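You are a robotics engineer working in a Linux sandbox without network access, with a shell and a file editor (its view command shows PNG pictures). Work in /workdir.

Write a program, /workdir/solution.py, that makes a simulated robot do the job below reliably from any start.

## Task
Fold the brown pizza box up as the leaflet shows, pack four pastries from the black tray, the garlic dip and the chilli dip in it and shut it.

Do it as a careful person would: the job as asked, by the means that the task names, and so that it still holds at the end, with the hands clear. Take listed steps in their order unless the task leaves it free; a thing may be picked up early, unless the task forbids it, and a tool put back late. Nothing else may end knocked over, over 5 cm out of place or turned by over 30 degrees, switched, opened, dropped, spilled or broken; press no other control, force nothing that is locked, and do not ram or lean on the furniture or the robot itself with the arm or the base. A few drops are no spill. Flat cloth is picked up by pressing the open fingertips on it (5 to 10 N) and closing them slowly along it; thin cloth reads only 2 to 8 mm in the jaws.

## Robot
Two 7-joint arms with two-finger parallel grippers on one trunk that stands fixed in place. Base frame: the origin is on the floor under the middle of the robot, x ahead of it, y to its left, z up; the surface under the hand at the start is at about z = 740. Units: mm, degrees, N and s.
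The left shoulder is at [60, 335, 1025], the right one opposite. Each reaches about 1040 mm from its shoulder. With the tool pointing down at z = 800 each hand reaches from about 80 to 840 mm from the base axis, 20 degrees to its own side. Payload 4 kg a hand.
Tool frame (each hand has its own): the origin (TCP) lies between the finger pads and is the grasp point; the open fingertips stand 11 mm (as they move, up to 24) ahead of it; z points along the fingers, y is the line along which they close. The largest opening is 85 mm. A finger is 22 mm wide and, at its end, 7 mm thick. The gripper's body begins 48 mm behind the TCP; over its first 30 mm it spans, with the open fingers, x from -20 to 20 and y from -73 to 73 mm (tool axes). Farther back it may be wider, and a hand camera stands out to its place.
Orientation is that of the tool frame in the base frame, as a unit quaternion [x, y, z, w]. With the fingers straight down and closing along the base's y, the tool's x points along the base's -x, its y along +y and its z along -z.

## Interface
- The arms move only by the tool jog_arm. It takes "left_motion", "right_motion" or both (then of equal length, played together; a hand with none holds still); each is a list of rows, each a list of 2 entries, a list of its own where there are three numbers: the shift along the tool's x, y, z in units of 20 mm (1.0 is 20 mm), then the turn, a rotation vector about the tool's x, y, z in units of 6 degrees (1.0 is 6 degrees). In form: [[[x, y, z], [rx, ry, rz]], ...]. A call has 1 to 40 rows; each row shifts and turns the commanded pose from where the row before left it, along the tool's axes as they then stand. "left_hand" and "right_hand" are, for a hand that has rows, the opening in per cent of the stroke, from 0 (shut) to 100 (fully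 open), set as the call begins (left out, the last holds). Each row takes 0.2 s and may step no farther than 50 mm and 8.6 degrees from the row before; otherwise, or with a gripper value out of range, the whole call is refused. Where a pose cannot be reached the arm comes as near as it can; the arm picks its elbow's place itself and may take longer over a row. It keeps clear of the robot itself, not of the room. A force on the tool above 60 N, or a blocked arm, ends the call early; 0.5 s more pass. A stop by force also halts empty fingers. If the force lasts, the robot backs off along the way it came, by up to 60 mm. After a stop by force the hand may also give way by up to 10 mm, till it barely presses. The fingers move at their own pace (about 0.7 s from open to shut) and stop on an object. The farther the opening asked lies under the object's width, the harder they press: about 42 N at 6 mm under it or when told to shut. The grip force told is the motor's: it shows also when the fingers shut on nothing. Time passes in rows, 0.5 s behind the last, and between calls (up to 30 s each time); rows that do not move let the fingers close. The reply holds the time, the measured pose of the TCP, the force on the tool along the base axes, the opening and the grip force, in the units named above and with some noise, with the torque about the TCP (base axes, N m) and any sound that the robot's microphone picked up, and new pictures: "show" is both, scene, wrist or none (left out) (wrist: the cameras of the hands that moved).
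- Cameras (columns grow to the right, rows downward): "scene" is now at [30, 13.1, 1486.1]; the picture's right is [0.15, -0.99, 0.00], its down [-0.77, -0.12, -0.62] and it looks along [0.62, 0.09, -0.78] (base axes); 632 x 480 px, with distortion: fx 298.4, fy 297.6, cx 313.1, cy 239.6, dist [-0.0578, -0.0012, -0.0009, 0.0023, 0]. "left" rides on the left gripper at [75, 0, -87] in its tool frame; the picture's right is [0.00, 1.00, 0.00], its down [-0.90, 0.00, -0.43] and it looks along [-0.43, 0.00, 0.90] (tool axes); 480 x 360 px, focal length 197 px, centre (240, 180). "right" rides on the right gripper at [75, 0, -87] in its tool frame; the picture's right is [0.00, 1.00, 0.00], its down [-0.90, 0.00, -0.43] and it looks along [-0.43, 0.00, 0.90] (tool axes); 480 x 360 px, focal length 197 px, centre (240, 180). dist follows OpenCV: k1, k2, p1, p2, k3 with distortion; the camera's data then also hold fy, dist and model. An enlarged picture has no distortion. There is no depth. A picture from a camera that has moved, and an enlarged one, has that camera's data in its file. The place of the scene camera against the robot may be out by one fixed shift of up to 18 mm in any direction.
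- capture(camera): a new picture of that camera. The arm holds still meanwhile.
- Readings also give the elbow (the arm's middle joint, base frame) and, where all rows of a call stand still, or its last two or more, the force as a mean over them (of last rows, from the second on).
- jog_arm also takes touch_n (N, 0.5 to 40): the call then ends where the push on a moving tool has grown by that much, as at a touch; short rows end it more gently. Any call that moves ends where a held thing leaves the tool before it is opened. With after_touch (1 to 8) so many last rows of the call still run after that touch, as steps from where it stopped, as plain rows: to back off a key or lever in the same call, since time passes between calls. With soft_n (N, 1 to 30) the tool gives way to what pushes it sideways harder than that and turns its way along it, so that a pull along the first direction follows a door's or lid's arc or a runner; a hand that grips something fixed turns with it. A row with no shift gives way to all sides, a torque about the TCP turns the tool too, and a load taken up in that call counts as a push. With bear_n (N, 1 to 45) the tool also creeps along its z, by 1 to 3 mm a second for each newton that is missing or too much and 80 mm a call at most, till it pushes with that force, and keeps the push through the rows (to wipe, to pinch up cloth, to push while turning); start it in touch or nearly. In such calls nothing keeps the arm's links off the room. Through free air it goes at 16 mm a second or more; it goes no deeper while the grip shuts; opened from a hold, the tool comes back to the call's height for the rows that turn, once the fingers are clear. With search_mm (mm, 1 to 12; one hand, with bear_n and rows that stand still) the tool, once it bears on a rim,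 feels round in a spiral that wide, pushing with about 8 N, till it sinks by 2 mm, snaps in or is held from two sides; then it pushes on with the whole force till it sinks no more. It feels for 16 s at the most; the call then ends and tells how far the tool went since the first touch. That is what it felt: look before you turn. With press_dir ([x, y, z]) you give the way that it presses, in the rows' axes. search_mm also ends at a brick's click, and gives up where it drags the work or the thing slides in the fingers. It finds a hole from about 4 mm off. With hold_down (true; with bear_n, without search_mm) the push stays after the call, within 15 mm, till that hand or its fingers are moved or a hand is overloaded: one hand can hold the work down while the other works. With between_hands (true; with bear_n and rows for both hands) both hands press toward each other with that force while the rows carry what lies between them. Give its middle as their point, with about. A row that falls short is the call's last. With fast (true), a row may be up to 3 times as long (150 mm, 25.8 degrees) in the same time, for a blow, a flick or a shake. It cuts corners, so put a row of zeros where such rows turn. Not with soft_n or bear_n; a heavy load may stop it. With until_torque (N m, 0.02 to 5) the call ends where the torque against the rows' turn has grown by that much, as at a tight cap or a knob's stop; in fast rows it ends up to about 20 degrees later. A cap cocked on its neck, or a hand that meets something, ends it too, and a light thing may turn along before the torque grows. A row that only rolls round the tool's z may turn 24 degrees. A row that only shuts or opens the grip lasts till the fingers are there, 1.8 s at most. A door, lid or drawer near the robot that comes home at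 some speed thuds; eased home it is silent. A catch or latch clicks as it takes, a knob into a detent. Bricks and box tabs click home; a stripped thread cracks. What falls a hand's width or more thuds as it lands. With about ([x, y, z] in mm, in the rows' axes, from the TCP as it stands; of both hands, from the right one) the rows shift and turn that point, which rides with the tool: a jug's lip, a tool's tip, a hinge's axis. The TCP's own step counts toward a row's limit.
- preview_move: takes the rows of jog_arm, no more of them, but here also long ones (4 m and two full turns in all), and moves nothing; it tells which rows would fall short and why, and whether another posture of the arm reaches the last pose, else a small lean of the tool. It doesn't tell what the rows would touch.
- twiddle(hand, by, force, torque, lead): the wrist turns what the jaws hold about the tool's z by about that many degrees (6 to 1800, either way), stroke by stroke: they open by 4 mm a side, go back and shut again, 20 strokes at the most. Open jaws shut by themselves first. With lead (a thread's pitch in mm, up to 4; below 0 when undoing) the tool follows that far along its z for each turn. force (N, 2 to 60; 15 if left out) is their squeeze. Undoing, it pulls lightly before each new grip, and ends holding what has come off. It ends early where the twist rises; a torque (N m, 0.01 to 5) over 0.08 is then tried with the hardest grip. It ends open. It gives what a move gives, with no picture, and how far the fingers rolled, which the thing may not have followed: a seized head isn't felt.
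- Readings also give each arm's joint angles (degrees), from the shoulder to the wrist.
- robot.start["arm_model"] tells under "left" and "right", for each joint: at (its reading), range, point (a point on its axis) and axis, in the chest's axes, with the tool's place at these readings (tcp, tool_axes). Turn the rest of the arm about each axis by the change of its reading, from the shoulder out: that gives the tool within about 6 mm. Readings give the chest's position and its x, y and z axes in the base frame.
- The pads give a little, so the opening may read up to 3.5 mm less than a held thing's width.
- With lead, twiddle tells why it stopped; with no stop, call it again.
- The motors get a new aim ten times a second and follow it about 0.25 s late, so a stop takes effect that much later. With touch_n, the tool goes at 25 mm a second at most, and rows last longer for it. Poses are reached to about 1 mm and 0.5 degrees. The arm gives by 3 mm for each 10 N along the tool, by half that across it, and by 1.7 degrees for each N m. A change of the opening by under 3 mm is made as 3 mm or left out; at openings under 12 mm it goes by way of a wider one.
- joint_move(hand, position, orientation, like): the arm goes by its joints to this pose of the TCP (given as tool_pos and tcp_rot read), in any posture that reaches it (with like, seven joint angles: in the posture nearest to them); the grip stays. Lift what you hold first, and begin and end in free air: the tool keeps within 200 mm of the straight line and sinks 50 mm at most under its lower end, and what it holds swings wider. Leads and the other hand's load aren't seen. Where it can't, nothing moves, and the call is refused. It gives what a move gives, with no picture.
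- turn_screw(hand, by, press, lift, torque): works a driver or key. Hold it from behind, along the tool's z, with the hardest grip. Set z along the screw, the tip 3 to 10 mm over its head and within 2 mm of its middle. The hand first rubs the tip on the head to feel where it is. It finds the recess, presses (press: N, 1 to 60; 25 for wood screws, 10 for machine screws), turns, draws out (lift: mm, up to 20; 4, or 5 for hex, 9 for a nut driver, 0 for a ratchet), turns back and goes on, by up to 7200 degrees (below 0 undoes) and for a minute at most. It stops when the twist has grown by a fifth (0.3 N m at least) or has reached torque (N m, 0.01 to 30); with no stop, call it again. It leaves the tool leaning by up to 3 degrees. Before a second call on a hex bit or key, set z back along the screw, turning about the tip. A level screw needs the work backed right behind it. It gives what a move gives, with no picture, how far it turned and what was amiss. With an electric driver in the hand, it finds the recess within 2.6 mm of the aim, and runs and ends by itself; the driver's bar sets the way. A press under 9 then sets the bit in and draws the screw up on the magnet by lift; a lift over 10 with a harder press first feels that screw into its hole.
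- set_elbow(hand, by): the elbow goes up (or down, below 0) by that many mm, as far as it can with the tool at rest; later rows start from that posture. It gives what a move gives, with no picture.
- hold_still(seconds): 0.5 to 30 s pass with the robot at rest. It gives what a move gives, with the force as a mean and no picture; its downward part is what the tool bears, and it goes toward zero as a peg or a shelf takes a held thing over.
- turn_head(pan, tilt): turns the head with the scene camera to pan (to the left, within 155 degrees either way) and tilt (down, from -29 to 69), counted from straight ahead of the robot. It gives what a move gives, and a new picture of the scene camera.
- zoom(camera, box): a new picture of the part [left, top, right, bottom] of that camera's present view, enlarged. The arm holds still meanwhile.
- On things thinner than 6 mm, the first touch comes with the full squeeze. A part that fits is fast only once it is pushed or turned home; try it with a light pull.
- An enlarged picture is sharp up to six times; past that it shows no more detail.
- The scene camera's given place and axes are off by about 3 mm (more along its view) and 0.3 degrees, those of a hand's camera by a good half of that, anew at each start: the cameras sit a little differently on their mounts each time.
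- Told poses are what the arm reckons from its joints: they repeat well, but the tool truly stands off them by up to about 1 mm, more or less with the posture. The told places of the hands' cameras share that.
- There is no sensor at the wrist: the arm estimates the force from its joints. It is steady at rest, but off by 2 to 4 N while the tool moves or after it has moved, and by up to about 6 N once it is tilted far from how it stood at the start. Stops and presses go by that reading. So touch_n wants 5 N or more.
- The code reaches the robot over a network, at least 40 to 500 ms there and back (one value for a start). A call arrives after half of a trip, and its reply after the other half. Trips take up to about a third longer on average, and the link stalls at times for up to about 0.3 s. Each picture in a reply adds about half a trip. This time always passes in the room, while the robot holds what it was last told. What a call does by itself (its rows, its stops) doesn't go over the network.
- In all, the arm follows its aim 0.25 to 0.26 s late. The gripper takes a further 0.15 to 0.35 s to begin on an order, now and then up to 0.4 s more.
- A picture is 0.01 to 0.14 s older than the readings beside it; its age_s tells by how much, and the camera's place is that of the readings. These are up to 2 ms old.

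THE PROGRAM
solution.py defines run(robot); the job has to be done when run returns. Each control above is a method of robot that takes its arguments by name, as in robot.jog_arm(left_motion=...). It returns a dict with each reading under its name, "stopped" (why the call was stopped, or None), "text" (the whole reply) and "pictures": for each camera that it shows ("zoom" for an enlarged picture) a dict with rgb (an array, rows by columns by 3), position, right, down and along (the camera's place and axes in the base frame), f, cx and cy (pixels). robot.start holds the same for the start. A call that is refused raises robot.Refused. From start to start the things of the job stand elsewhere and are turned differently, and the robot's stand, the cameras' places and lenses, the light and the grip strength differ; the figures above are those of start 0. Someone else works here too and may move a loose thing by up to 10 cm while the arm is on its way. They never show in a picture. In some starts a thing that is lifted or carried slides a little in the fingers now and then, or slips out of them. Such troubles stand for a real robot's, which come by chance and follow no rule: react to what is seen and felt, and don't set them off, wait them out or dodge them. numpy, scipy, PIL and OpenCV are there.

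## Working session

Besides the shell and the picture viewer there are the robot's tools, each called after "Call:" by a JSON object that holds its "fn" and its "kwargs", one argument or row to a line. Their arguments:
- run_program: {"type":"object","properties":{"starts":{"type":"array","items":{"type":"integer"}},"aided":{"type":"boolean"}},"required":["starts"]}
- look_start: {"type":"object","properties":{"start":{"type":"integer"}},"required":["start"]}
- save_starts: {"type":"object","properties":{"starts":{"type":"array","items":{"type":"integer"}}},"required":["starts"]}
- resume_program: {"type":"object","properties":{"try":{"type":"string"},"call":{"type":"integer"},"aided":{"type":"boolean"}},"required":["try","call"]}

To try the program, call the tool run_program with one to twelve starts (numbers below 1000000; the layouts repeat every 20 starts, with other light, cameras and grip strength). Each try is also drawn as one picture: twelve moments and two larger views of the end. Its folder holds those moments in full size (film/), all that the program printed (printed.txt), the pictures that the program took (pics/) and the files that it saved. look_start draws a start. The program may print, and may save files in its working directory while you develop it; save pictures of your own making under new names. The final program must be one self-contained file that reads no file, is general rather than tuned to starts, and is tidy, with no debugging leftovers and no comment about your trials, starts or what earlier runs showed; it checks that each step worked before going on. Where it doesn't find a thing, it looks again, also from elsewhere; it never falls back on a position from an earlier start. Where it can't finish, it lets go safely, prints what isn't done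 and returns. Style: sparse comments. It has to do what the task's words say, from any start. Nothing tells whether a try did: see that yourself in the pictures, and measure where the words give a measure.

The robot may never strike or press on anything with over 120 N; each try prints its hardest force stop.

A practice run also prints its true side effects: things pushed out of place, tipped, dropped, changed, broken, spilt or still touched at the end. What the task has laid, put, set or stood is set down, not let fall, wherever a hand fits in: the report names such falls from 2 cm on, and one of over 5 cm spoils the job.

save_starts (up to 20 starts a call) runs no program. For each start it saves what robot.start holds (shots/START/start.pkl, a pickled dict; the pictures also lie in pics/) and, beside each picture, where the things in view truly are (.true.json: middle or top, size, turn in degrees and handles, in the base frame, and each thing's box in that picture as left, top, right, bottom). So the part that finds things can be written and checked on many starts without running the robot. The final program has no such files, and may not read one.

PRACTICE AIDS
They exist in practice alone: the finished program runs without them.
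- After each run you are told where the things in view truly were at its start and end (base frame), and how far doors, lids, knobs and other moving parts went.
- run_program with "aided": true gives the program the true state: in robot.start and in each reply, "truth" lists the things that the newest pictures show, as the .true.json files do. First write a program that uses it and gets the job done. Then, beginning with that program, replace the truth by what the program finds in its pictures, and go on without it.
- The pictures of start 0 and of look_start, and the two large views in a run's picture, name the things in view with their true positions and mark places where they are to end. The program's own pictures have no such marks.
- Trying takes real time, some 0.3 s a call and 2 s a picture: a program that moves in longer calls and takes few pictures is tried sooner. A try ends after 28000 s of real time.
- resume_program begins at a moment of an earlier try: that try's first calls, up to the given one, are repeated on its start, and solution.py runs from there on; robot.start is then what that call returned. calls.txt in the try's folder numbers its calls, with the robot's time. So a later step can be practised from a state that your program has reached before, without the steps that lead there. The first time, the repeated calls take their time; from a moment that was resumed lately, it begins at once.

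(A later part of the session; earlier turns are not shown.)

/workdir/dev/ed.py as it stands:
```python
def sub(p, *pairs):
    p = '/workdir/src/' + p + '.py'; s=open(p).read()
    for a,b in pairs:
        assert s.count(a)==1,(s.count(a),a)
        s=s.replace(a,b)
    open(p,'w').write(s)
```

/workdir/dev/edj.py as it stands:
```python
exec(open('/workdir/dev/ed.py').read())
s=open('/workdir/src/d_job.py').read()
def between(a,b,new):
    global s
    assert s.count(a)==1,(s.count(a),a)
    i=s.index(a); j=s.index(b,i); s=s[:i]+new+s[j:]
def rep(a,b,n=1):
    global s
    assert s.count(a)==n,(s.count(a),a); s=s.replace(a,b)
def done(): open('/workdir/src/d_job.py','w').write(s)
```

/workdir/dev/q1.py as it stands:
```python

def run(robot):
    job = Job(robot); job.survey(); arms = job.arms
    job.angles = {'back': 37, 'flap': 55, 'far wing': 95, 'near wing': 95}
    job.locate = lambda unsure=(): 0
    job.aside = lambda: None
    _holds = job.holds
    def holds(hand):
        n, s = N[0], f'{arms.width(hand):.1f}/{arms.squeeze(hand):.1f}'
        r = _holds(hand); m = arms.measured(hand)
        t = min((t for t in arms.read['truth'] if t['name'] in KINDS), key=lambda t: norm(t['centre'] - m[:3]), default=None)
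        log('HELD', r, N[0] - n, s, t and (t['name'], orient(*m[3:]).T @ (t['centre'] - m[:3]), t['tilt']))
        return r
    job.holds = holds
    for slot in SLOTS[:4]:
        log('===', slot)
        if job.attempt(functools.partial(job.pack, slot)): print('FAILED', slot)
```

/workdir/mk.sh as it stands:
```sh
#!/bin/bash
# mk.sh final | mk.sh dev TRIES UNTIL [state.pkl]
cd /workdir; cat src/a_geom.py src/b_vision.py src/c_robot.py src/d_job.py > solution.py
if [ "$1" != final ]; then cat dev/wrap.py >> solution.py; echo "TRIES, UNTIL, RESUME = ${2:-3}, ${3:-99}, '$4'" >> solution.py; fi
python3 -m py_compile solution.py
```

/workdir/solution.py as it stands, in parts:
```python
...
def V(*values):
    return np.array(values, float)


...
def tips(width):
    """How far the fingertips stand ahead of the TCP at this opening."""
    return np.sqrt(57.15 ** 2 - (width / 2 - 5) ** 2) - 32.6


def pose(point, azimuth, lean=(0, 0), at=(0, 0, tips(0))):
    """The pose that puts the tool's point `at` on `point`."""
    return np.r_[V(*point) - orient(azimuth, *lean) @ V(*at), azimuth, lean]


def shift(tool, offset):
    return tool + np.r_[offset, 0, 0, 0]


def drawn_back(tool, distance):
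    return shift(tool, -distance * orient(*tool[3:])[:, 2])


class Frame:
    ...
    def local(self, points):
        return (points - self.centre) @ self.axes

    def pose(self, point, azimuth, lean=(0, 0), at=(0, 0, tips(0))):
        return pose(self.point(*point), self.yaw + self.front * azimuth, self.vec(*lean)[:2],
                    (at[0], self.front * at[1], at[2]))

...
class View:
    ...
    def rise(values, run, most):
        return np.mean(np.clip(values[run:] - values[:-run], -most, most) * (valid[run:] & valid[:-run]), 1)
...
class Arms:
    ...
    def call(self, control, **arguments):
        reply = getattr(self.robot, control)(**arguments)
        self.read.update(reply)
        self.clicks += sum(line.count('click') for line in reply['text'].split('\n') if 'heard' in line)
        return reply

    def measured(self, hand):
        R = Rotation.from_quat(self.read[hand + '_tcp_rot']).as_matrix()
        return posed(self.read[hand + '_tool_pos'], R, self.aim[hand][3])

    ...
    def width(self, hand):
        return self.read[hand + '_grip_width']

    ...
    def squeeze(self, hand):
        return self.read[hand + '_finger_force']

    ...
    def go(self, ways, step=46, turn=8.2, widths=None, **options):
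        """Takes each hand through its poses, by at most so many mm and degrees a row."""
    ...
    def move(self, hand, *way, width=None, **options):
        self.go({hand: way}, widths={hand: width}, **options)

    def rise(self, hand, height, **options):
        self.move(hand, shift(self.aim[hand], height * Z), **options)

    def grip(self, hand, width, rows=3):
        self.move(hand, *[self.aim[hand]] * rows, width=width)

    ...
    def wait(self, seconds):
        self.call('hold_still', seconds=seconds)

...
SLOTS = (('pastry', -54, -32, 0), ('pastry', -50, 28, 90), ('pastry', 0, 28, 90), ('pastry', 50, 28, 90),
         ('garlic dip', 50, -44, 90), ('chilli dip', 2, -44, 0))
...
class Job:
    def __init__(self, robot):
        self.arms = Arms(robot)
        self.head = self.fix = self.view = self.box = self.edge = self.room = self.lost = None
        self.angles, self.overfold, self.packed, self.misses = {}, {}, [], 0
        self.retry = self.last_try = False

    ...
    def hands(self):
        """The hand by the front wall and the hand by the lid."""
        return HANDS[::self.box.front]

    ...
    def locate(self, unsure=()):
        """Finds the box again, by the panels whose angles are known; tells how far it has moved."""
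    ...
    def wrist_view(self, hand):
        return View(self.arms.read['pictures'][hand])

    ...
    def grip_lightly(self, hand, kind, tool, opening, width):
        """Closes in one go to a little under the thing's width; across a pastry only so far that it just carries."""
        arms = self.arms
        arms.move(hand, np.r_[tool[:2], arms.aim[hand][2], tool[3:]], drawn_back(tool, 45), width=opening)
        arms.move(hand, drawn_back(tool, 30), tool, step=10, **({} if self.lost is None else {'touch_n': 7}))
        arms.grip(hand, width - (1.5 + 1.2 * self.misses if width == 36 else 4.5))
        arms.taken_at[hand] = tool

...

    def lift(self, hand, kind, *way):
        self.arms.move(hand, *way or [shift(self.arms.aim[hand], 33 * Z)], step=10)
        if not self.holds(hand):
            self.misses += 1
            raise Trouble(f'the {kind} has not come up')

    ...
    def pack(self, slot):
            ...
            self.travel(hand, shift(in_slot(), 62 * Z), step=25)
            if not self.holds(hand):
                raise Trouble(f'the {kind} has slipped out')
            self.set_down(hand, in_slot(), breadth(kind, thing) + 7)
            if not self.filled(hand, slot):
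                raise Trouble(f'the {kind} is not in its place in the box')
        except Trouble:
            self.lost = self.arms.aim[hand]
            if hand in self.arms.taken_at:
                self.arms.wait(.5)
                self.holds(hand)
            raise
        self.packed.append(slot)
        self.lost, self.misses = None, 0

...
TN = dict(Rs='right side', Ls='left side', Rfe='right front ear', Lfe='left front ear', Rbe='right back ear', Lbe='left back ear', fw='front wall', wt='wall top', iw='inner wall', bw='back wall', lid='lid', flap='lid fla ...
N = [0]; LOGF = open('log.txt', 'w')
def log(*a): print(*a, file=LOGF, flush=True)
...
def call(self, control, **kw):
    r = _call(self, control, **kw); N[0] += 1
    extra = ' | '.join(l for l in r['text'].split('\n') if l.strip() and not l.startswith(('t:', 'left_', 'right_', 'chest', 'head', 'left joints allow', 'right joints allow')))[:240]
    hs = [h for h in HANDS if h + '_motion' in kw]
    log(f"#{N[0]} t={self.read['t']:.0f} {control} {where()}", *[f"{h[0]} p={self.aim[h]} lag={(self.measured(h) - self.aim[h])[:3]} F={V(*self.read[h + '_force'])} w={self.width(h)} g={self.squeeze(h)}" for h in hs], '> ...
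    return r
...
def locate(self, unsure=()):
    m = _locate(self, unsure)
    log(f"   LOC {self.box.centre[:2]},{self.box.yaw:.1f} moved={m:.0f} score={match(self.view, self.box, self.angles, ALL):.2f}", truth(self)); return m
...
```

View /tmp/a.png

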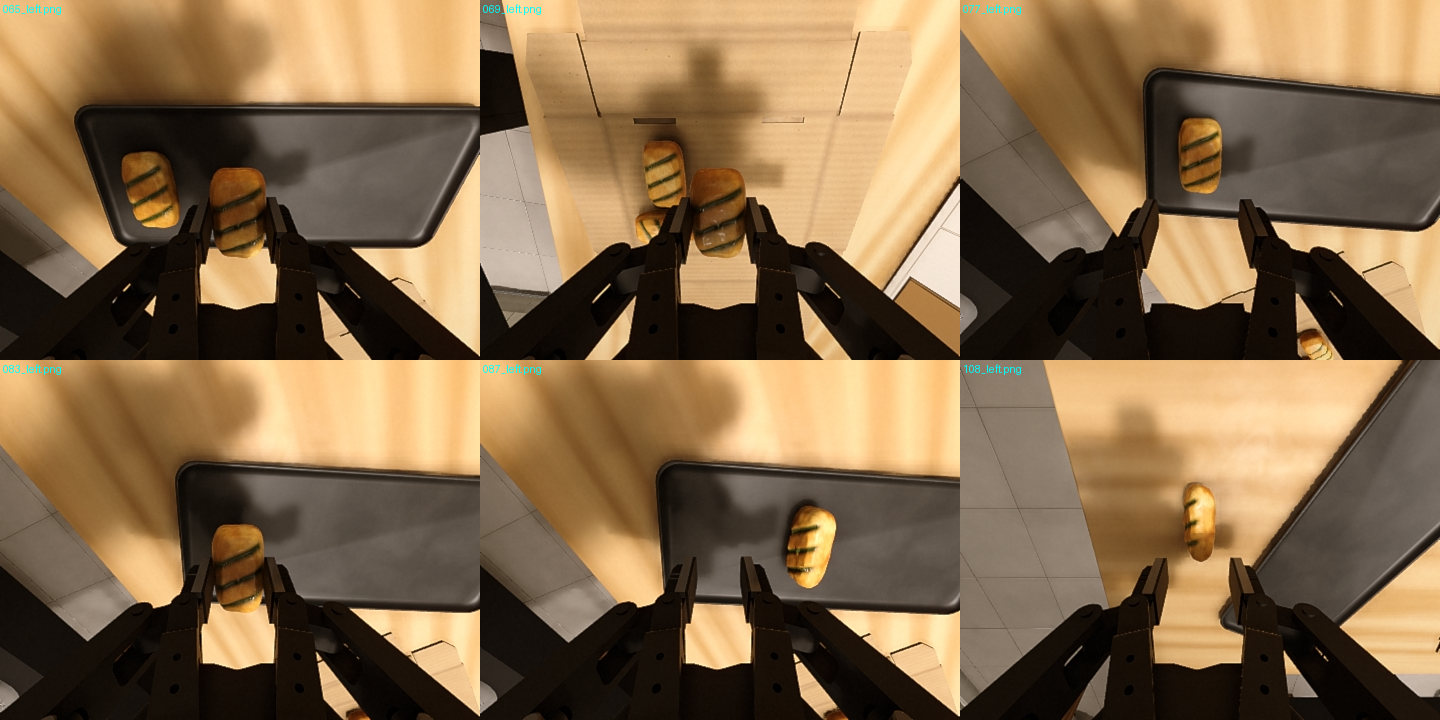

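```bash
cd /workdir && python3 - <<'E'
exec(open('/workdir/dev/edj.py').read())
between("        arms.grip(hand, width - (1.5", "    def lift(", '''        arms.grip(hand, width - (1.5 + 1.2 * self.misses if width == 36 else 4.5), show='wrist')
        arms.taken_at[hand], self.gripped = tool, self.wrist_view(hand)

    def holds(self, hand):
        """Whether the gripped thing is still there. A light grip hardly shows in the force, so the camera is asked."""
        if self.arms.squeeze(hand) > 3:
            return True
        self.arms.call('capture', camera=hand)
        return alike(self.gripped, self.wrist_view(hand)) > .6

''')
rep("""            if hand in self.arms.taken_at:
                self.arms.wait(.5)
                self.holds(hand)
""", """            if hand in self.arms.taken_at:
                self.arms.wait(.5)
                # An empty hand must not come down on what it has lost.
                self.arms.taken_at[hand] = shift(self.arms.taken_at[hand], 22 * (not self.holds(hand)) * Z)
""")
rep("self.room = self.lost = None", "self.room = self.lost = self.gripped = None")
done()
sub('c_robot', ("""    def grip(self, hand, width, rows=3):
        self.move(hand, *[self.aim[hand]] * rows, width=width)""", """    def grip(self, hand, width, rows=3, **options):
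        self.move(hand, *[self.aim[hand]] * rows, width=width, **options)"""))
open('/workdir/src/b_vision.py','a').write('''

def alike(before, now):
    """How well what lies between the fingers agrees in two pictures of a hand's camera."""
    before, now = (cv2.GaussianBlur(view.light, (0, 0), 1.2) - cv2.GaussianBlur(view.light, (0, 0), 6)
                   for view in (before, now))
    return cv2.matchTemplate(now[160:264, 215:265], before[174:250, 220:260], cv2.TM_CCOEFF_NORMED).max()
''')
E
python3 - <<'E'
import re
s=open('/workdir/dev/q1.py').read()
s=s.replace("log('HELD', r, N[0] - n, s,","log('HELD', r, f'{alike(job.gripped, job.wrist_view(hand)):.2f}', s,")
s=s.replace("        log('===', slot)\n","        log('===', slot); job.misses = -3 if slot in SLOTS[1:3] else 0\n")
s=s.replace("        return r\n","        job.misses = max(job.misses, -1) if not r else job.misses\n        return r\n")
open('/workdir/dev/q1.py','w').write(s)
E
tail -c 600 src/b_vision.py; ./mk.sh dev 4 99 && cat dev/q1.py >> solution.py
```

```text
e []
    if kind != 'pastry':
        return lying[:1] or upright
    return upright + [thing for thing in lying
                      if golden(view, thing) and gap(thing[None, :2], [(kind, other) for other in upright]) > 10]


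def alike(before, now):
    """How well what lies between the fingers agrees in two pictures of a hand's camera."""
    before, now = (cv2.GaussianBlur(view.light, (0, 0), 1.2) - cv2.GaussianBlur(view.light, (0, 0), 6)
                   for view in (before, now))
    return cv2.matchTemplate(now[160:264, 215:265], before[174:250, 220:260], cv2.TM_CCOEFF_NORMED).max()
```

Call:
{"fn": "run_program", "kwargs": {
  "starts": [106,221,218],
  "aided": true
}}

```text
start 106: the program ran to its end; ended at 191 s after 101 calls; force stops 0; side effects: none; picture: runs/077_start106/film.png
truly, at the start (base frame, mm): brown pizza box middle [531.0, 15.0, 741.0], turned -168.0 degrees; pastry middle [595.0, 335.0, 755.0], turned 61.0 degrees; brown pizza box inside top [531.0, 14.0, 743.0], turned -168.0 degrees; pastry middle [534.0, 366.0, 755.0], turned 64.0 degrees; pastry middle [474.0, 397.0, 755.0], turned 67.0 degrees; pastry middle [655.0, 304.0, 755.0], turned 58.0 degrees; garlic dip middle [607.0, -493.0, 756.0], turned -136.0 degrees; chilli dip middle [544.0, -428.0, 756.0], turned -136.0 degrees; brown pizza box lid middle [573.0, -190.0, 741.0], turned to 0.0 degrees (shut 90.0, open 0.0); brown pizza box back wall middle [553.0, -90.0, 741.0], turned to -0.0 degrees (shut 90.0, open 0.0); brown pizza box right lid wing middle [459.0, -216.0, 741.0], turned to 0.0 degrees (shut 90.0, open 0.0); brown pizza box inner wall middle [498.0, 176.0, 741.0], turned to -0.0 degrees (shut 90.0, open 0.0); black tray middle [564.0, 350.0, 745.0], turned 63.0 degrees; brown pizza box right back ear middle [428.0, -115.0, 741.0], turned to 0.0 degrees (shut 90.0, open 0.0); brown pizza box wall top middle [504.0, 149.0, 741.0], turned to -0.0 degrees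 (shut 90.0, open 0.0); brown pizza box lid flap middle [593.0, -285.0, 741.0], turned to 0.0 degrees (shut 90.0, open 0.0)
truly, at the end (base frame, mm): brown pizza box middle [531.0, 15.0, 741.0], turned -168.0 degrees; pastry middle [483.0, -28.0, 754.0], turned 12.0 degrees; brown pizza box inside top [531.0, 14.0, 743.0], turned -168.0 degrees; pastry middle [474.0, 31.0, 754.0], turned 102.0 degrees; pastry middle [525.0, 40.0, 754.0], turned 102.0 degrees; pastry middle [574.0, 50.0, 754.0], turned 102.0 degrees; garlic dip middle [607.0, -493.0, 756.0], turned -136.0 degrees; chilli dip middle [544.0, -428.0, 756.0], turned -136.0 degrees; brown pizza box left side middle [656.0, 41.0, 741.0], turned to 0.0 degrees (shut 90.0, open 0.0); brown pizza box front wall middle [509.0, 120.0, 741.0], turned to 0.0 degrees (shut 90.0, open 0.0); brown pizza box left front ear middle [634.0, 146.0, 741.0], turned to 0.0 degrees (shut 90.0, open 0.0); brown pizza box wall top middle [504.0, 149.0, 742.0], turned to -0.0 degrees (shut 90.0, open 0.0); brown pizza box back wall middle [552.0, -90.0, 741.0], turned to 0.0 degrees (shut 90.0, open 0.0); brown pizza box inner wall middle [498.0, 176.0, 742.0], turned to -0.0 degrees (shut 90.0, open 0.0); brown pizza box left back ear middle [677.0, -64.0, 741.0], turned to 0.0 degrees (shut 90.0, open 0.0); white tray middle [575.0, -460.0, 745.0], turned -136.0 degrees
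truly, parts that move: brown pizza box lid turns from 90 (shut) to 0 (open) degrees: 0 at the start, 0 to 0 on the way, -0 at the end; brown pizza box back wall turns from 90 (shut) to 0 (open) degrees: -0 at the start, -0 to -0 on the way, 0 at the end; brown pizza box right lid wing turns from 90 (shut) to 0 (open) degrees: 0 at the start, 0 to 0 on the way, 0 at the end; brown pizza box inner wall turns from 90 (shut) to 0 (open) degrees: -0 at the start, -0 to -0 on the way, -0 at the end; brown pizza box right back ear turns from 90 (shut) to 0 (open) degrees: 0 at the start, 0 to 0 on the way, 0 at the end; brown pizza box wall top turns from 90 (shut) to 0 (open) degrees: -0 at the start, -0 to -0 on the way, -0 at the end; brown pizza box lid flap turns from 90 (shut) to 0 (open) degrees: 0 at the start, 0 to 0 on the way, -0 at the end; brown pizza box left lid wing turns from 90 (shut) to 0 (open) degrees: 0 at the start, 0 to 0 on the way, 0 at the end
TROUBLE #37 the pastry has not come up ['pack:1600', 'lift:1468']
TROUBLE #65 the pastry has not come up ['pack:1600', 'lift:1468']

start 221: the program ran to its end; ended at 188 s after 101 calls; force stops 0; side effects: none; picture: runs/077_start221/film.png
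truly, at the start (base frame, mm): brown pizza box middle [455.0, -43.0, 741.0], turned -179.0 degrees; pastry middle [435.0, 349.0, 755.0], turned -111.0 degrees; brown pizza box inside top [455.0, -45.0, 743.0], turned -179.0 degrees; pastry middle [631.0, 293.0, 755.0], turned -102.0 degrees; pastry middle [566.0, 312.0, 755.0], turned -105.0 degrees; pastry middle [500.0, 330.0, 755.0], turned -108.0 degrees; garlic dip middle [498.0, -479.0, 756.0], turned 131.0 degrees; chilli dip middle [566.0, -419.0, 756.0], turned 131.0 degrees; brown pizza box back wall middle [457.0, -151.0, 741.0], turned to -0.0 degrees (shut 90.0, open 0.0); brown pizza box left back ear middle [583.0, -149.0, 741.0], turned to 0.0 degrees (shut 90.0, open 0.0); brown pizza box lid middle [458.0, -253.0, 741.0], turned to 0.0 degrees (shut 90.0, open 0.0); brown pizza box left lid wing middle [574.0, -255.0, 741.0], turned to 0.0 degrees (shut 90.0, open 0.0); box leaflet middle [742.0, -75.0, 873.0], turned -84.0 degrees; brown pizza box inner wall middle [454.0, 121.0, 741.0], turned to -0.0 degrees (shut 90.0, open 0.0); black tray middle [533.0, 321.0, 745.0], turned -106.0 degrees; brown pizza box left side middle [583.0, -42.0, 741.0], turned to 0.0 degrees (shut 90.0, open 0.0)
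truly, at the end (base frame, mm): brown pizza box middle [455.0, -43.0, 741.0], turned -179.0 degrees; pastry middle [400.0, -76.0, 754.0], turned 179.0 degrees; brown pizza box inside top [455.0, -45.0, 743.0], turned -179.0 degrees; pastry middle [403.0, -17.0, 754.0], turned -90.0 degrees; pastry middle [456.0, -18.0, 754.0], turned -90.0 degrees; pastry middle [506.0, -15.0, 754.0], turned -90.0 degrees; garlic dip middle [498.0, -479.0, 756.0], turned 131.0 degrees; chilli dip middle [566.0, -419.0, 756.0], turned 131.0 degrees; brown pizza box left side middle [583.0, -42.0, 741.0], turned to 0.0 degrees (shut 90.0, open 0.0); brown pizza box front wall middle [454.0, 64.0, 741.0], turned to 0.0 degrees (shut 90.0, open 0.0); brown pizza box left front ear middle [581.0, 65.0, 741.0], turned to 0.0 degrees (shut 90.0, open 0.0); brown pizza box wall top middle [454.0, 93.0, 741.0], turned to -0.0 degrees (shut 90.0, open 0.0); brown pizza box back wall middle [457.0, -151.0, 741.0], turned to 0.0 degrees (shut 90.0, open 0.0); brown pizza box inner wall middle [454.0, 121.0, 741.0], turned to -0.0 degrees (shut 90.0, open 0.0); brown pizza box left back ear middle [583.0, -149.0, 741.0], turned to 0.0 degrees (shut 90.0, open 0.0); brown pizza box right side middle [328.0, -45.0, 741.0], turned to 0.0 degrees (shut 90.0, open 0.0)
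truly, parts that move: brown pizza box back wall turns from 90 (shut) to 0 (open) degrees: -0 at the start, -0 to -0 on the way, 0 at the end; brown pizza box left back ear turns from 90 (shut) to 0 (open) degrees: 0 at the start, 0 to 0 on the way, 0 at the end; brown pizza box lid turns from 90 (shut) to 0 (open) degrees: 0 at the start, 0 to 0 on the way, -0 at the end; brown pizza box left lid wing turns from 90 (shut) to 0 (open) degrees: 0 at the start, 0 to 0 on the way, 0 at the end; brown pizza box inner wall turns from 90 (shut) to 0 (open) degrees: -0 at the start, -0 to -0 on the way, -0 at the end; brown pizza box left side turns from 90 (shut) to 0 (open) degrees: 0 at the start, 0 to 0 on the way, 0 at the end; brown pizza box lid flap turns from 90 (shut) to 0 (open) degrees: 0 at the start, 0 to 0 on the way, -0 at the end; brown pizza box right back ear turns from 90 (shut) to 0 (open) degrees: 0 at the start, 0 to 0 on the way, 0 at the end
TROUBLE #37 the pastry has not come up ['pack:1600', 'lift:1468']
TROUBLE #65 the pastry has not come up ['pack:1600', 'lift:1468']

start 218: the program ran to its end; ended at 218 s after 105 calls; force stops 0; side effects: none; picture: runs/077_start218/film.png
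truly, at the start (base frame, mm): brown pizza box middle [454.0, -78.0, 741.0], turned -5.0 degrees; pastry middle [417.0, 380.0, 755.0], turned 108.0 degrees; brown pizza box inside top [454.0, -76.0, 743.0], turned -5.0 degrees; pastry middle [615.0, 429.0, 755.0], turned 99.0 degrees; pastry middle [549.0, 413.0, 755.0], turned 102.0 degrees; pastry middle [483.0, 396.0, 755.0], turned 105.0 degrees; garlic dip middle [447.0, -390.0, 756.0], turned 115.0 degrees; chilli dip middle [529.0, -352.0, 756.0], turned 115.0 degrees; brown pizza box lid flap middle [482.0, 228.0, 741.0], turned to 0.0 degrees (shut 90.0, open 0.0); brown pizza box lid middle [473.0, 131.0, 741.0], turned to 0.0 degrees (shut 90.0, open 0.0); black tray middle [516.0, 405.0, 745.0], turned 104.0 degrees; brown pizza box left lid wing middle [357.0, 145.0, 741.0], turned to 0.0 degrees (shut 90.0, open 0.0); brown pizza box right lid wing middle [590.0, 123.0, 741.0], turned to 0.0 degrees (shut 90.0, open 0.0); brown pizza box front wall middle [444.0, -185.0, 741.0], turned to -0.0 degrees (shut 90.0, open 0.0); brown pizza box wall top middle [441.0, -213.0, 741.0], turned to -0.0 degrees (shut 90.0, open 0.0); brown pizza box inner wall middle [439.0, -242.0, 741.0], turned to -0.0 degrees (shut 90.0, open 0.0)
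truly, at the end (base frame, mm): brown pizza box middle [454.0, -78.0, 741.0], turned -5.0 degrees; pastry middle [404.0, -42.0, 754.0], turned 175.0 degrees; brown pizza box inside top [454.0, -76.0, 743.0], turned -5.0 degrees; pastry middle [396.0, -101.0, 754.0], turned 84.0 degrees; pastry middle [449.0, -106.0, 754.0], turned 84.0 degrees; pastry middle [501.0, -111.0, 754.0], turned 84.0 degrees; garlic dip middle [447.0, -390.0, 756.0], turned 115.0 degrees; chilli dip middle [529.0, -352.0, 756.0], turned 115.0 degrees; brown pizza box right side middle [580.0, -89.0, 741.0], turned to 0.0 degrees (shut 90.0, open 0.0); brown pizza box front wall middle [444.0, -185.0, 741.0], turned to 0.0 degrees (shut 90.0, open 0.0); brown pizza box right front ear middle [570.0, -197.0, 741.0], turned to 0.0 degrees (shut 90.0, open 0.0); brown pizza box wall top middle [441.0, -213.0, 741.0], turned to -0.0 degrees (shut 90.0, open 0.0); brown pizza box back wall middle [464.0, 29.0, 741.0], turned to 0.0 degrees (shut 90.0, open 0.0); brown pizza box inner wall middle [439.0, -242.0, 741.0], turned to -0.0 degrees (shut 90.0, open 0.0); brown pizza box right back ear middle [590.0, 17.0, 741.0], turned to 0.0 degrees (shut 90.0, open 0.0); brown pizza box left side middle [327.0, -66.0, 741.0], turned to 0.0 degrees (shut 90.0, open 0.0)
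truly, parts that move: brown pizza box lid flap turns from 90 (shut) to 0 (open) degrees: 0 at the start, 0 to 0 on the way, -0 at the end; brown pizza box lid turns from 90 (shut) to 0 (open) degrees: 0 at the start, 0 to 0 on the way, -0 at the end; brown pizza box left lid wing turns from 90 (shut) to 0 (open) degrees: 0 at the start, 0 to 0 on the way, 0 at the end; brown pizza box right lid wing turns from 90 (shut) to 0 (open) degrees: 0 at the start, 0 to 0 on the way, 0 at the end; brown pizza box front wall turns from 90 (shut) to 0 (open) degrees: -0 at the start, -0 to -0 on the way, 0 at the end; brown pizza box wall top turns from 90 (shut) to 0 (open) degrees: -0 at the start, -0 to -0 on the way, -0 at the end; brown pizza box inner wall turns from 90 (shut) to 0 (open) degrees: -0 at the start, -0 to -0 on the way, -0 at the end; brown pizza box left front ear turns from 90 (shut) to 0 (open) degrees: -0 at the start, -0 to -0 on the way, 0 at the end
TROUBLE #37 the pastry has not come up ['pack:1600', 'lift:1468']
TROUBLE #65 the pastry has not come up ['pack:1600', 'lift:1468']
```

```bash
cd /workdir; for d in runs/077_*; do echo $d; grep -h "^HELD" $d/log.txt | awk '{printf "%s %s %s; ", substr($2,1,1),$3,$4}'; echo; done
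```

```text
runs/077_start106
T 0.98 35.0/0.9; T 0.95 35.0/0.8; F 0.30 38.4/0.1; F 0.31 38.4/0.1; T 0.99 35.0/1.0; T 0.94 35.0/0.5; F 0.29 38.4/0.0; F 0.27 38.4/0.0; T 0.99 35.0/0.9; T 0.91 35.0/1.3; T 0.97 35.0/0.6; T 0.91 35.0/0.6; 
runs/077_start218
T 0.99 34.7/0.6; T 0.90 34.7/0.9; F 0.34 38.8/0.1; F 0.32 38.8/0.0; T 0.99 34.7/0.4; T 0.93 34.7/0.9; F 0.35 38.4/0.1; F 0.35 38.4/0.1; T 0.99 34.7/1.1; T 0.95 34.7/0.3; T 0.99 34.7/0.9; T 0.93 34.7/0.4; 
runs/077_start221
T 0.99 34.6/0.6; T 0.94 34.6/0.4; F 0.38 38.3/0.1; F 0.38 38.3/0.1; T 0.99 34.6/0.8; T 0.96 34.6/0.5; F 0.29 38.3/0.0; F 0.29 38.3/0.0; T 0.99 34.6/0.5; T 0.94 34.6/0.3; T 0.98 34.6/0.9; T 0.95 34.6/0.9; 
```

```bash
cd /workdir && sed -i 's/self.wrist_view(hand)) > .6$/self.wrist_view(hand)) > .52/' src/d_job.py; cat dev/trace.py dev/tr.py; grep -h "LOC\|TROUBLE" runs/074_start227/log.txt | cut -c1-200 | head; sed -n '/^PANELS/,/^def corners/p' src/a_geom.py
```

```text
# TRACE = (step name, first call): one call a waypoint, with a picture and the true angles after each
_move = Arms.move
JOB = []
_init = Job.__init__
def init(self, robot): _init(self, robot); JOB.append(self)
Job.__init__ = init
def move(self, hand, *way, **kw):
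    if TRACE[0] not in where() or N[0] < TRACE[1] or len(way) > 1 and all(w is way[0] for w in way): return _move(self, hand, *way, **kw)
    job = JOB[0]
    for w in way:
        _move(self, hand, w, **kw)
        job.scene(job.box.point(*TRACE[2]), TRACE[3]); log('   TRUE', truth(job))
Arms.move = move
import sys,re,glob,cv2,numpy as np
# tr.py RUN a b [picks]: trace lines, and a montage of the pictures after these calls
run=sorted(glob.glob(f'/workdir/runs/{sys.argv[1]}*'))[-1]; a,b=int(sys.argv[2]),int(sys.argv[3]); n=0; zs=[]; last=''
for l in open(run+'/log.txt'):
    m=re.match(r'#(\d+) t=\d+ (\w+) (\S*)(.*)',l)
    if m:
        n=int(m[1])
        if m[2]=='zoom': zs.append(n)
        else:
            f=lambda s:','.join(f'{float(x):.0f}' for x in s.split()).replace('-0,','0,')
            last=f'#{n} '+m[3].split('>')[0].split(':')[-1]+' '+' '.join(f'{h} {f(p)} lag={f(g)} F={f(F)} w={w}' for h,p,g,F,w in re.findall(r'(l|r) p=\[(.*?)\] lag=\[(.*?)\] F=\[(.*?)\] w=(\S+)',m[4]))
    elif 'TRUE' in l and a<=n<=b: print(last,'|',re.sub(r' +',' ',l.replace('TRUE','').replace('tilt=0','')).strip())
ps=sorted(glob.glob(run+'/pics/*zoom.png'),key=lambda f:int(f.split('/')[-1].split('_')[0]))[-len(zs):]; zs=zs[-len(ps):]
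if len(sys.argv)>4:
    ims=[]
    for k in sys.argv[4].split(','):
        im=cv2.resize(cv2.imread(ps[zs.index(int(k)+1)]),(400,300)); cv2.putText(im,k,(5,20),0,.7,(0,0,255),2); ims.append(im)
    while len(ims)%3: ims.append(ims[0]*0)
    cv2.imwrite('/tmp/a.png',np.vstack([np.hstack(ims[i:i+3]) for i in range(0,len(ims),3)]))
   LOC [504. 132.],1.4 moved=9 score=0.83 err=[ 0. -1.],0.4 tilt=0 Rs=90 Ls=90 Rfe=90 Lfe=90 fw=90 wt=70 iw=109
   LOC [504. 132.],1.5 moved=0 score=0.82 err=[ 0. -1.],0.5 tilt=0 Rs=90 Ls=90 Rfe=90 Lfe=90 fw=90 wt=70 iw=109
TROUBLE the tabs have not clicked ['lock_front:1222']
   LOC [504.  132.3],2.1 moved=1 score=0.83 err=[-1.  -0.7],0.1 tilt=0 Rs=90 Ls=90 Rfe=90 Lfe=90 fw=90 wt=70 iw=108
TROUBLE the tabs have not clicked ['lock_front:1222']
   LOC [503.8 131. ],2.4 moved=2 score=0.81 err=[-1.2 -1. ],0.4 tilt=0 Rs=90 Ls=90 Rfe=90 Lfe=90 fw=90 wt=70 iw=108
TROUBLE the tabs have not clicked ['lock_front:1222']
   LOC [504.  130.3],3.0 moved=2 score=0.81 err=[-1.  -0.7],0.0 tilt=0 Rs=90 Ls=90 Rfe=90 Lfe=90 fw=90 wt=70 iw=108
TROUBLE the tabs have not clicked ['lock_front:1222']
PANELS = blank()


def folded(angles):
    """Panel -> (rotation, offset) that take it from the flat blank to these crease angles."""
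    placed = {}
    for name, (parent, out, outline) in PANELS.items():
        R, t = placed[parent] if parent else (np.eye(3), np.zeros(3))
        turn = rot(np.cross(out, Z), angles.get(name, 0))
        placed[name] = R @ turn, t + R @ (outline[0] - turn @ outline[0])
    return placed


def corners(angles, names):
```

```bash
cd /workdir && for d in runs/071_* runs/059_*; do echo -n "${d#runs/} "; awk '/=== 5 /{f=1} f&&/LOC/{print; exit}' $d/log.txt | sed 's/.*tilt=[0-9]* //'; done; for d in runs/071_*; do echo -n "${d#runs/} "; grep -B30 "=== 5 " $d/log.txt | grep -c click;  grep -B12 "=== 5 " $d/log.txt | grep "grip\|front_wall" | grep -o " w=[0-9.]* g=[0-9.]*" | tr '\n' ' '; echo; done
```

```text
071_start220 Rs=90 Rfe=90 Lfe=90 fw=90 wt=70 iw=109
071_start221 Rs=90 Rfe=90 Lfe=90 fw=90 wt=76 iw=103
071_start222 Rs=89 Rfe=90 Lfe=90 fw=90 wt=73 iw=106
071_start223 071_start224 Rs=89 Rfe=90 Lfe=90 fw=90 wt=75 iw=104
071_start225 Rs=90 Rfe=90 Lfe=90 fw=90 wt=72 iw=107
071_start226 Rs=90 Rfe=90 Lfe=90 fw=90 wt=77 iw=102
071_start227 Rs=90 Rfe=90 Lfe=90 fw=90 wt=70 iw=109
071_start228 Rs=90 Rfe=90 Lfe=90 fw=90 wt=73 iw=106
071_start229 059_start210 059_start211 Rs=90 Rfe=90 Lfe=90 fw=90 wt=77 iw=102
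059_start212 Rs=91 Rfe=90 Lfe=90 fw=90 wt=78 iw=101
059_start213 059_start214 Rs=90 Rfe=90 Lfe=90 fw=90 wt=78 iw=101
059_start215 059_start216 Rs=91 Rfe=90 Lfe=90 fw=90 wt=77 iw=102
059_start217 Rs=90 Rfe=90 Lfe=90 fw=90 wt=78 iw=101
059_start218 Rs=90 Rfe=90 Lfe=90 fw=90 wt=79 iw=100
059_start219 Rs=90 Rfe=90 Lfe=90 fw=90 wt=77 iw=102
071_start220 1
 w=84.7 g=0.1  w=84.7 g=0.1  w=85.6 g=2.3  w=42.5 g=0.2  w=42.5 g=1.0  w=42.5 g=1.0  w=84.7 g=0.2  w=9.2 g=41.2  w=44.9 g=0.0  w=44.9 g=0.0 
071_start221 1
 w=84.8 g=0.1  w=84.8 g=0.0  w=85.5 g=3.2  w=42.2 g=0.0  w=42.2 g=1.0  w=42.2 g=0.8  w=84.8 g=0.1  w=9.2 g=33.2  w=45.2 g=0.0  w=45.2 g=0.1 
071_start222 1
 w=84.8 g=0.0  w=84.8 g=0.1  w=85.5 g=2.4  w=41.5 g=0.1  w=42.0 g=1.8  w=42.0 g=0.7  w=84.8 g=0.1  w=9.2 g=18.9  w=45.2 g=0.2  w=45.2 g=0.1 
071_start223 0

071_start224 1
 w=84.7 g=0.3  w=84.7 g=0.1  w=85.8 g=2.3  w=41.6 g=0.1  w=42.0 g=0.8  w=42.0 g=1.1  w=84.7 g=0.0  w=9.1 g=24.3  w=45.1 g=0.1  w=45.1 g=0.2 
071_start225 1
 w=85.0 g=0.0  w=85.0 g=0.2  w=85.7 g=2.9  w=41.8 g=0.2  w=42.1 g=0.9  w=42.1 g=1.1  w=85.0 g=0.1  w=9.4 g=29.6  w=45.4 g=0.1  w=45.4 g=0.1 
071_start226 1
 w=84.8 g=0.2  w=84.8 g=0.2  w=85.7 g=1.7  w=42.5 g=0.0  w=42.8 g=0.9  w=42.8 g=1.6  w=84.8 g=0.0  w=9.2 g=24.9  w=45.2 g=0.1  w=45.2 g=0.0 
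071_start227 1
 w=84.8 g=0.0  w=84.8 g=0.0  w=86.1 g=3.2  w=42.2 g=0.0  w=42.2 g=1.1  w=42.2 g=1.4  w=84.8 g=0.1  w=9.3 g=42.6  w=46.1 g=0.1  w=46.1 g=0.0 
071_start228 1
 w=84.9 g=0.1  w=84.9 g=0.1  w=85.6 g=2.2  w=42.5 g=0.1  w=42.8 g=0.5  w=42.8 g=1.6  w=84.9 g=0.0  w=9.3 g=27.7  w=45.3 g=0.1  w=45.3 g=0.0 
071_start229 0
```

```bash
cd /workdir && cat > dev/k1.py <<'E'

def st(job, tag):
    arms, h = job.arms, job.hands[0]
    T = {t['name'].replace('brown pizza box', '').strip(): t for t in arms.read.get('truth') or []}
    log('ST', tag, f'w={arms.width(h)} g={arms.squeeze(h)} F={job.box.axes.T @ V(*arms.read[h + "_force"])} tip={job.box.local(drawn_back(arms.measured(h), -tips(arms.width(h)))[:3])}',
        *[f"{k}={T[TN[k]]['now']}" for k in ('fw', 'wt', 'iw', 'Rfe', 'Lfe', 'Rs', 'Ls') if TN[k] in T], 'clicks', arms.clicks)
def lock_front(self):
    arms, (front, back) = self.arms, self.hands
    arms.go({front: [self.box.pose((0, 78, 90), 0)], back: [self.box.pose((0, -400, 130), 0, (0, -10))]}, widths={front: 40})
    self.locate(['rim']); st(self, 'start')
    def at(y, z, lean=0): return self.box.pose((0, y, z), 0, (0, lean))
    arms.move(front, at(78, 8), step=20); st(self, 'down')
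    for w in (11, 10, 9, 8, 0):
        arms.grip(front, w, 6); st(self, f'cmd {w}')
        arms.grip(front, 14, 4); st(self, 'open')
        arms.grip(front, 30, 2)
    arms.rise(front, 70)
Job.lock_front = lock_front
E
./mk.sh dev 1 6 /workdir/runs/071_start227/state5.pkl && cat dev/k1.py >> solution.py
```

```text
(no output)
```

Call:
{"fn": "resume_program", "kwargs": {
  "try": "071_start227",
  "call": 134,
  "aided": true
}}

```text
start 227: the program ran to its end; ended at 367 s after 19 calls; force stops 0; side effects: none; picture: runs/078_start227/film.png
truly, at the start (base frame, mm): brown pizza box middle [550.0, 150.0, 741.0], turned -171.0 degrees; pastry middle [637.0, 494.0, 755.0], turned -68.0 degrees; brown pizza box inside top [550.0, 148.0, 743.0], turned -171.0 degrees; pastry middle [507.0, 453.0, 755.0], turned -74.0 degrees; pastry middle [443.0, 433.0, 755.0], turned -77.0 degrees; pastry middle [572.0, 473.0, 755.0], turned -71.0 degrees; garlic dip middle [603.0, -270.0, 756.0], turned 2.0 degrees; chilli dip middle [607.0, -360.0, 756.0], turned 2.0 degrees; brown pizza box right back ear middle [441.0, 25.0, 741.0], turned to 0.0 degrees (shut 90.0, open 0.0); brown pizza box right lid wing middle [467.0, -78.0, 741.0], turned to 0.0 degrees (shut 90.0, open 0.0); brown pizza box right side middle [424.0, 131.0, 741.0], turned to 0.0 degrees (shut 90.0, open 0.0); brown pizza box back wall middle [567.0, 44.0, 741.0], turned to -0.0 degrees (shut 90.0, open 0.0); brown pizza box lid middle [582.0, -57.0, 741.0], turned to 0.0 degrees (shut 90.0, open 0.0); brown pizza box right front ear middle [408.0, 237.0, 741.0], turned to -0.0 degrees (shut 90.0, open 0.0); black tray middle [540.0, 463.0, 745.0], turned -72.0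 degrees; brown pizza box inner wall middle [525.0, 313.0, 741.0], turned to -0.0 degrees (shut 90.0, open 0.0)
truly, at the end (base frame, mm): brown pizza box middle [505.0, 133.0, 741.0], turned -178.0 degrees; pastry middle [637.0, 494.0, 755.0], turned -68.0 degrees; brown pizza box inside top [505.0, 131.0, 743.0], turned -178.0 degrees; pastry middle [507.0, 453.0, 755.0], turned -74.0 degrees; pastry middle [443.0, 433.0, 755.0], turned -77.0 degrees; pastry middle [572.0, 473.0, 755.0], turned -71.0 degrees; garlic dip middle [603.0, -270.0, 756.0], turned 2.0 degrees; chilli dip middle [607.0, -360.0, 756.0], turned 2.0 degrees; brown pizza box wall top middle [503.0, 211.0, 794.0], turned to 69.6 degrees (shut 90.0, open 0.0); brown pizza box inner wall middle [503.0, 208.0, 770.0], turned to 109.0 degrees (shut 90.0, open 0.0); brown pizza box front wall middle [503.0, 215.0, 767.0], turned to 89.8 degrees (shut 90.0, open 0.0); brown pizza box right side middle [403.0, 130.0, 767.0], turned to 89.9 degrees (shut 90.0, open 0.0); brown pizza box left side middle [606.0, 136.0, 767.0], turned to 89.9 degrees (shut 90.0, open 0.0); brown pizza box lid flap middle [513.0, -174.0, 742.0], turned to 0.2 degrees (shut 90.0, open 0.0); white tray middle [605.0, -315.0, 745.0], turned 2.0 degrees; brown pizza box right back ear middle [434.0, 50.0, 767.0], turned to 84.9 degrees (shut 90.0, open 0.0)
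truly, parts that move: brown pizza box right back ear turns from 90 (shut) to 0 (open) degrees: 0 at the start, 0 to 85.1 on the way, 84.9 at the end; brown pizza box right lid wing turns from 90 (shut) to 0 (open) degrees: 0 at the start, 0 to 0 on the way, 0 at the end; brown pizza box right side turns from 90 (shut) to 0 (open) degrees: 0 at the start, 0 to 90 on the way, 89.9 at the end; brown pizza box back wall turns from 90 (shut) to 0 (open) degrees: -0 at the start, -0 to 1.5 on the way, 1 at the end; brown pizza box lid turns from 90 (shut) to 0 (open) degrees: 0 at the start, 0 to 0 on the way, 0 at the end; brown pizza box right front ear turns from 90 (shut) to 0 (open) degrees: -0 at the start, -0 to -0 on the way, -0 at the end; brown pizza box inner wall turns from 90 (shut) to 0 (open) degrees: -0 at the start, -0 to 110 on the way, 109 at the end; brown pizza box wall top turns from 90 (shut) to 0 (open) degrees: 69.6 at the start, 68.4 to 70.3 on the way, 69.6 at the end
```

```bash
cd /workdir; grep -h "^ST\|TROUBLE" $(ls -d runs/*_start227 | tail -1)/log.txt | tr -s ' '
```

```text
ST start w=40.0 g=0.0 F=[-1.5 0.9 0.3] tip=[-1.3 87.5 91.5] fw=89.8 wt=69.6 iw=108.9 Rs=90.0 Ls=89.9 clicks 0
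ST down w=40.0 g=0.1 F=[-2.3 -0.1 0.5] tip=[-1.2 78.6 9.3] fw=89.8 wt=69.6 iw=108.9 Rs=90.0 Ls=89.9 clicks 0
ST cmd 11 w=10.9 g=0.0 F=[-1.9 0.3 0.3] tip=[-1.2 78.5 7.4] fw=89.8 wt=69.5 iw=109.0 Rs=90.0 Ls=89.9 clicks 0
ST open w=14.1 g=0.0 F=[-1.8 0.1 0.4] tip=[-1.2 78.5 7.4] fw=89.8 wt=69.5 iw=109.0 Rs=90.0 Ls=89.9 clicks 0
ST cmd 10 w=10.9 g=2.8 F=[-2.1 0.2 0.4] tip=[-1.3 78.5 7.4] fw=89.9 wt=69.5 iw=109.0 Rs=90.0 Ls=89.9 clicks 0
ST open w=15.4 g=1.5 F=[-2. 0.4 0.4] tip=[-1.2 78.4 7.5] fw=89.4 wt=69.7 iw=103.1 Rs=90.0 Ls=89.9 clicks 0
ST cmd 9 w=11.2 g=7.2 F=[-1.9 1. -0.3] tip=[-1.3 78.7 7.8] fw=89.8 wt=69.7 iw=108.1 Rs=89.9 Ls=89.9 clicks 0
ST open w=14.4 g=2.0 F=[-1.7 1.1 -0.5] tip=[-1.3 78.7 7.7] fw=89.4 wt=70.0 iw=103.7 Rs=89.9 Ls=89.9 clicks 0
ST cmd 8 w=9.3 g=5.7 F=[-3.6 1.4 0.6] tip=[-1.2 78.5 7.9] fw=90.0 wt=70.3 iw=109.8 Rs=89.9 Ls=89.9 clicks 0
ST open w=14.1 g=0.2 F=[-4.1 1.4 0.4] tip=[-1.2 78.5 7.9] fw=89.8 wt=69.6 iw=108.9 Rs=89.9 Ls=89.9 clicks 0
ST cmd 0 w=9.3 g=42.9 F=[-3.4 0.1 0.3] tip=[-1.1 78.5 7.9] fw=90.0 wt=70.2 iw=110.0 Rs=89.9 Ls=89.9 clicks 0
ST open w=14.1 g=0.1 F=[-2.5 -0.1 -0.3] tip=[-1.3 78.5 7.9] fw=89.8 wt=69.6 iw=109.0 Rs=89.9 Ls=89.9 clicks 0
```

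```bash
cd /workdir && python3 - <<'E'
s=open('/workdir/dev/k1.py').read()
i=s.index("    arms.move(front, at(78, 8)"); j=s.index("Job.lock_front")
s=s[:i]+'''    arms.move(front, at(78, 22), step=20); st(self, 'down')
    arms.grip(front, 6, 5); st(self, 'pinch')
    for z in (18, 14, 10, 6, 3):
        arms.move(front, at(78, z), step=2); st(self, z)
    arms.move(front, at(78, 12), width=30); st(self, 'open')
    arms.rise(front, 70)
'''+s[j:]
open('/workdir/dev/k1.py','w').write(s)
E
./mk.sh dev 1 6 /workdir/runs/071_start227/state5.pkl && cat dev/k1.py >> solution.py
```

```text
(no output)
```

Call:
{"fn": "resume_program", "kwargs": {
  "try": "071_start227",
  "call": 134,
  "aided": true
}}

```text
start 227: the program ran to its end; ended at 348 s after 11 calls; force stops 0; side effects: none; picture: runs/079_start227/film.png
truly, at the start (base frame, mm): brown pizza box middle [550.0, 150.0, 741.0], turned -171.0 degrees; pastry middle [637.0, 494.0, 755.0], turned -68.0 degrees; brown pizza box inside top [550.0, 148.0, 743.0], turned -171.0 degrees; pastry middle [507.0, 453.0, 755.0], turned -74.0 degrees; pastry middle [443.0, 433.0, 755.0], turned -77.0 degrees; pastry middle [572.0, 473.0, 755.0], turned -71.0 degrees; garlic dip middle [603.0, -270.0, 756.0], turned 2.0 degrees; chilli dip middle [607.0, -360.0, 756.0], turned 2.0 degrees; brown pizza box right back ear middle [441.0, 25.0, 741.0], turned to 0.0 degrees (shut 90.0, open 0.0); brown pizza box right lid wing middle [467.0, -78.0, 741.0], turned to 0.0 degrees (shut 90.0, open 0.0); brown pizza box right side middle [424.0, 131.0, 741.0], turned to 0.0 degrees (shut 90.0, open 0.0); brown pizza box back wall middle [567.0, 44.0, 741.0], turned to -0.0 degrees (shut 90.0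, open 0.0); brown pizza box lid middle [582.0, -57.0, 741.0], turned to 0.0 degrees (shut 90.0, open 0.0); brown pizza box right front ear middle [408.0, 237.0, 741.0], turned to -0.0 degrees (shut 90.0, open 0.0); black tray middle [540.0, 463.0, 745.0], turned -72.0 degrees; brown pizza box inner wall middle [525.0, 313.0, 741.0], turned to -0.0 degrees (shut 90.0, open 0.0)
truly, at the end (base frame, mm): brown pizza box middle [504.0, 133.0, 741.0], turned -179.0 degrees; pastry middle [637.0, 494.0, 755.0], turned -68.0 degrees; brown pizza box inside top [504.0, 132.0, 743.0], turned -179.0 degrees; pastry middle [507.0, 453.0, 755.0], turned -74.0 degrees; pastry middle [443.0, 433.0, 755.0], turned -77.0 degrees; pastry middle [572.0, 473.0, 755.0], turned -71.0 degrees; garlic dip middle [603.0, -270.0, 756.0], turned 2.0 degrees; chilli dip middle [607.0, -360.0, 756.0], turned 2.0 degrees; brown pizza box wall top middle [502.0, 212.0, 793.0], turned to 79.4 degrees (shut 90.0, open 0.0); brown pizza box inner wall middle [502.0, 208.0, 769.0], turned to 99.6 degrees (shut 90.0, open 0.0); brown pizza box front wall middle [502.0, 215.0, 767.0], turned to 89.5 degrees (shut 90.0, open 0.0); brown pizza box right side middle [402.0, 131.0, 767.0], turned to 90.0 degrees (shut 90.0, open 0.0); brown pizza box left side middle [605.0, 136.0, 767.0], turned to 89.9 degrees (shut 90.0, open 0.0); brown pizza box lid flap middle [512.0, -173.0, 744.0], turned to 0.2 degrees (shut 90.0, open 0.0); white tray middle [605.0, -315.0, 745.0], turned 2.0 degrees; brown pizza box right back ear middle [433.0, 51.0, 767.0], turned to 85.1 degrees (shut 90.0, open 0.0)
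truly, parts that move: brown pizza box right back ear turns from 90 (shut) to 0 (open) degrees: 0 at the start, 0 to 85.1 on the way, 85.1 at the end; brown pizza box right lid wing turns from 90 (shut) to 0 (open) degrees: 0 at the start, 0 to 0 on the way, 0 at the end; brown pizza box right side turns from 90 (shut) to 0 (open) degrees: 0 at the start, 0 to 90 on the way, 90 at the end; brown pizza box back wall turns from 90 (shut) to 0 (open) degrees: -0 at the start, -0 to 1.5 on the way, 1.5 at the end; brown pizza box lid turns from 90 (shut) to 0 (open) degrees: 0 at the start, 0 to 0 on the way, 0 at the end; brown pizza box right front ear turns from 90 (shut) to 0 (open) degrees: -0 at the start, -0 to -0 on the way, -0 at the end; brown pizza box inner wall turns from 90 (shut) to 0 (open) degrees: -0 at the start, -0 to 109.7 on the way, 99.6 at the end; brown pizza box wall top turns from 90 (shut) to 0 (open) degrees: 69.6 at the start, 69.6 to 79.4 on the way, 79.4 at the end
```

```bash
cd /workdir; grep -h "^ST\|TROUBLE" $(ls -d runs/*_start227 | tail -1)/log.txt | tr -s ' '
```

```text
ST start w=40.0 g=0.0 F=[-1.5 0.9 0.3] tip=[-1.3 87.5 91.5] fw=89.8 wt=69.6 iw=108.9 Rs=90.0 Ls=89.9 clicks 0
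ST down w=40.0 g=0.1 F=[-3. 1.4 1.1] tip=[-1.4 78.9 23.7] fw=89.8 wt=69.6 iw=108.9 Rs=90.0 Ls=89.9 clicks 0
ST pinch w=9.6 g=12.2 F=[-3.2 1.1 1.2] tip=[-1.5 78.9 21.7] fw=90.0 wt=70.3 iw=109.7 Rs=90.0 Ls=89.9 clicks 0
ST 18 w=9.6 g=11.9 F=[-5.3 1.9 8.9] tip=[-1.4 78.9 21.6] fw=90.0 wt=70.5 iw=109.6 Rs=90.0 Ls=89.9 clicks 0
ST 14 w=9.6 g=13.4 F=[-6.4 2.2 14.8] tip=[-1.1 78.6 20.5] fw=90.0 wt=76.0 iw=104.3 Rs=90.0 Ls=89.9 clicks 0
ST 10 w=9.6 g=14.2 F=[-5.8 2.5 15.6] tip=[-0.1 78.8 17.7] fw=89.9 wt=77.5 iw=102.9 Rs=90.0 Ls=89.9 clicks 0
ST 6 w=9.6 g=15.2 F=[-4.3 1.4 16.8] tip=[ 0.5 78.8 14.6] fw=89.9 wt=78.4 iw=102.0 Rs=90.0 Ls=89.9 clicks 0
ST 3 w=9.6 g=14.9 F=[-3.4 1.7 16. ] tip=[ 0.9 78.8 11.8] fw=89.9 wt=79.4 iw=101.0 Rs=90.0 Ls=90.0 clicks 0
ST open w=29.4 g=0.1 F=[-0.2 2.1 -2.1] tip=[-1.6 78.7 12.7] fw=89.5 wt=79.4 iw=99.6 Rs=90.0 Ls=89.9 clicks 0
```

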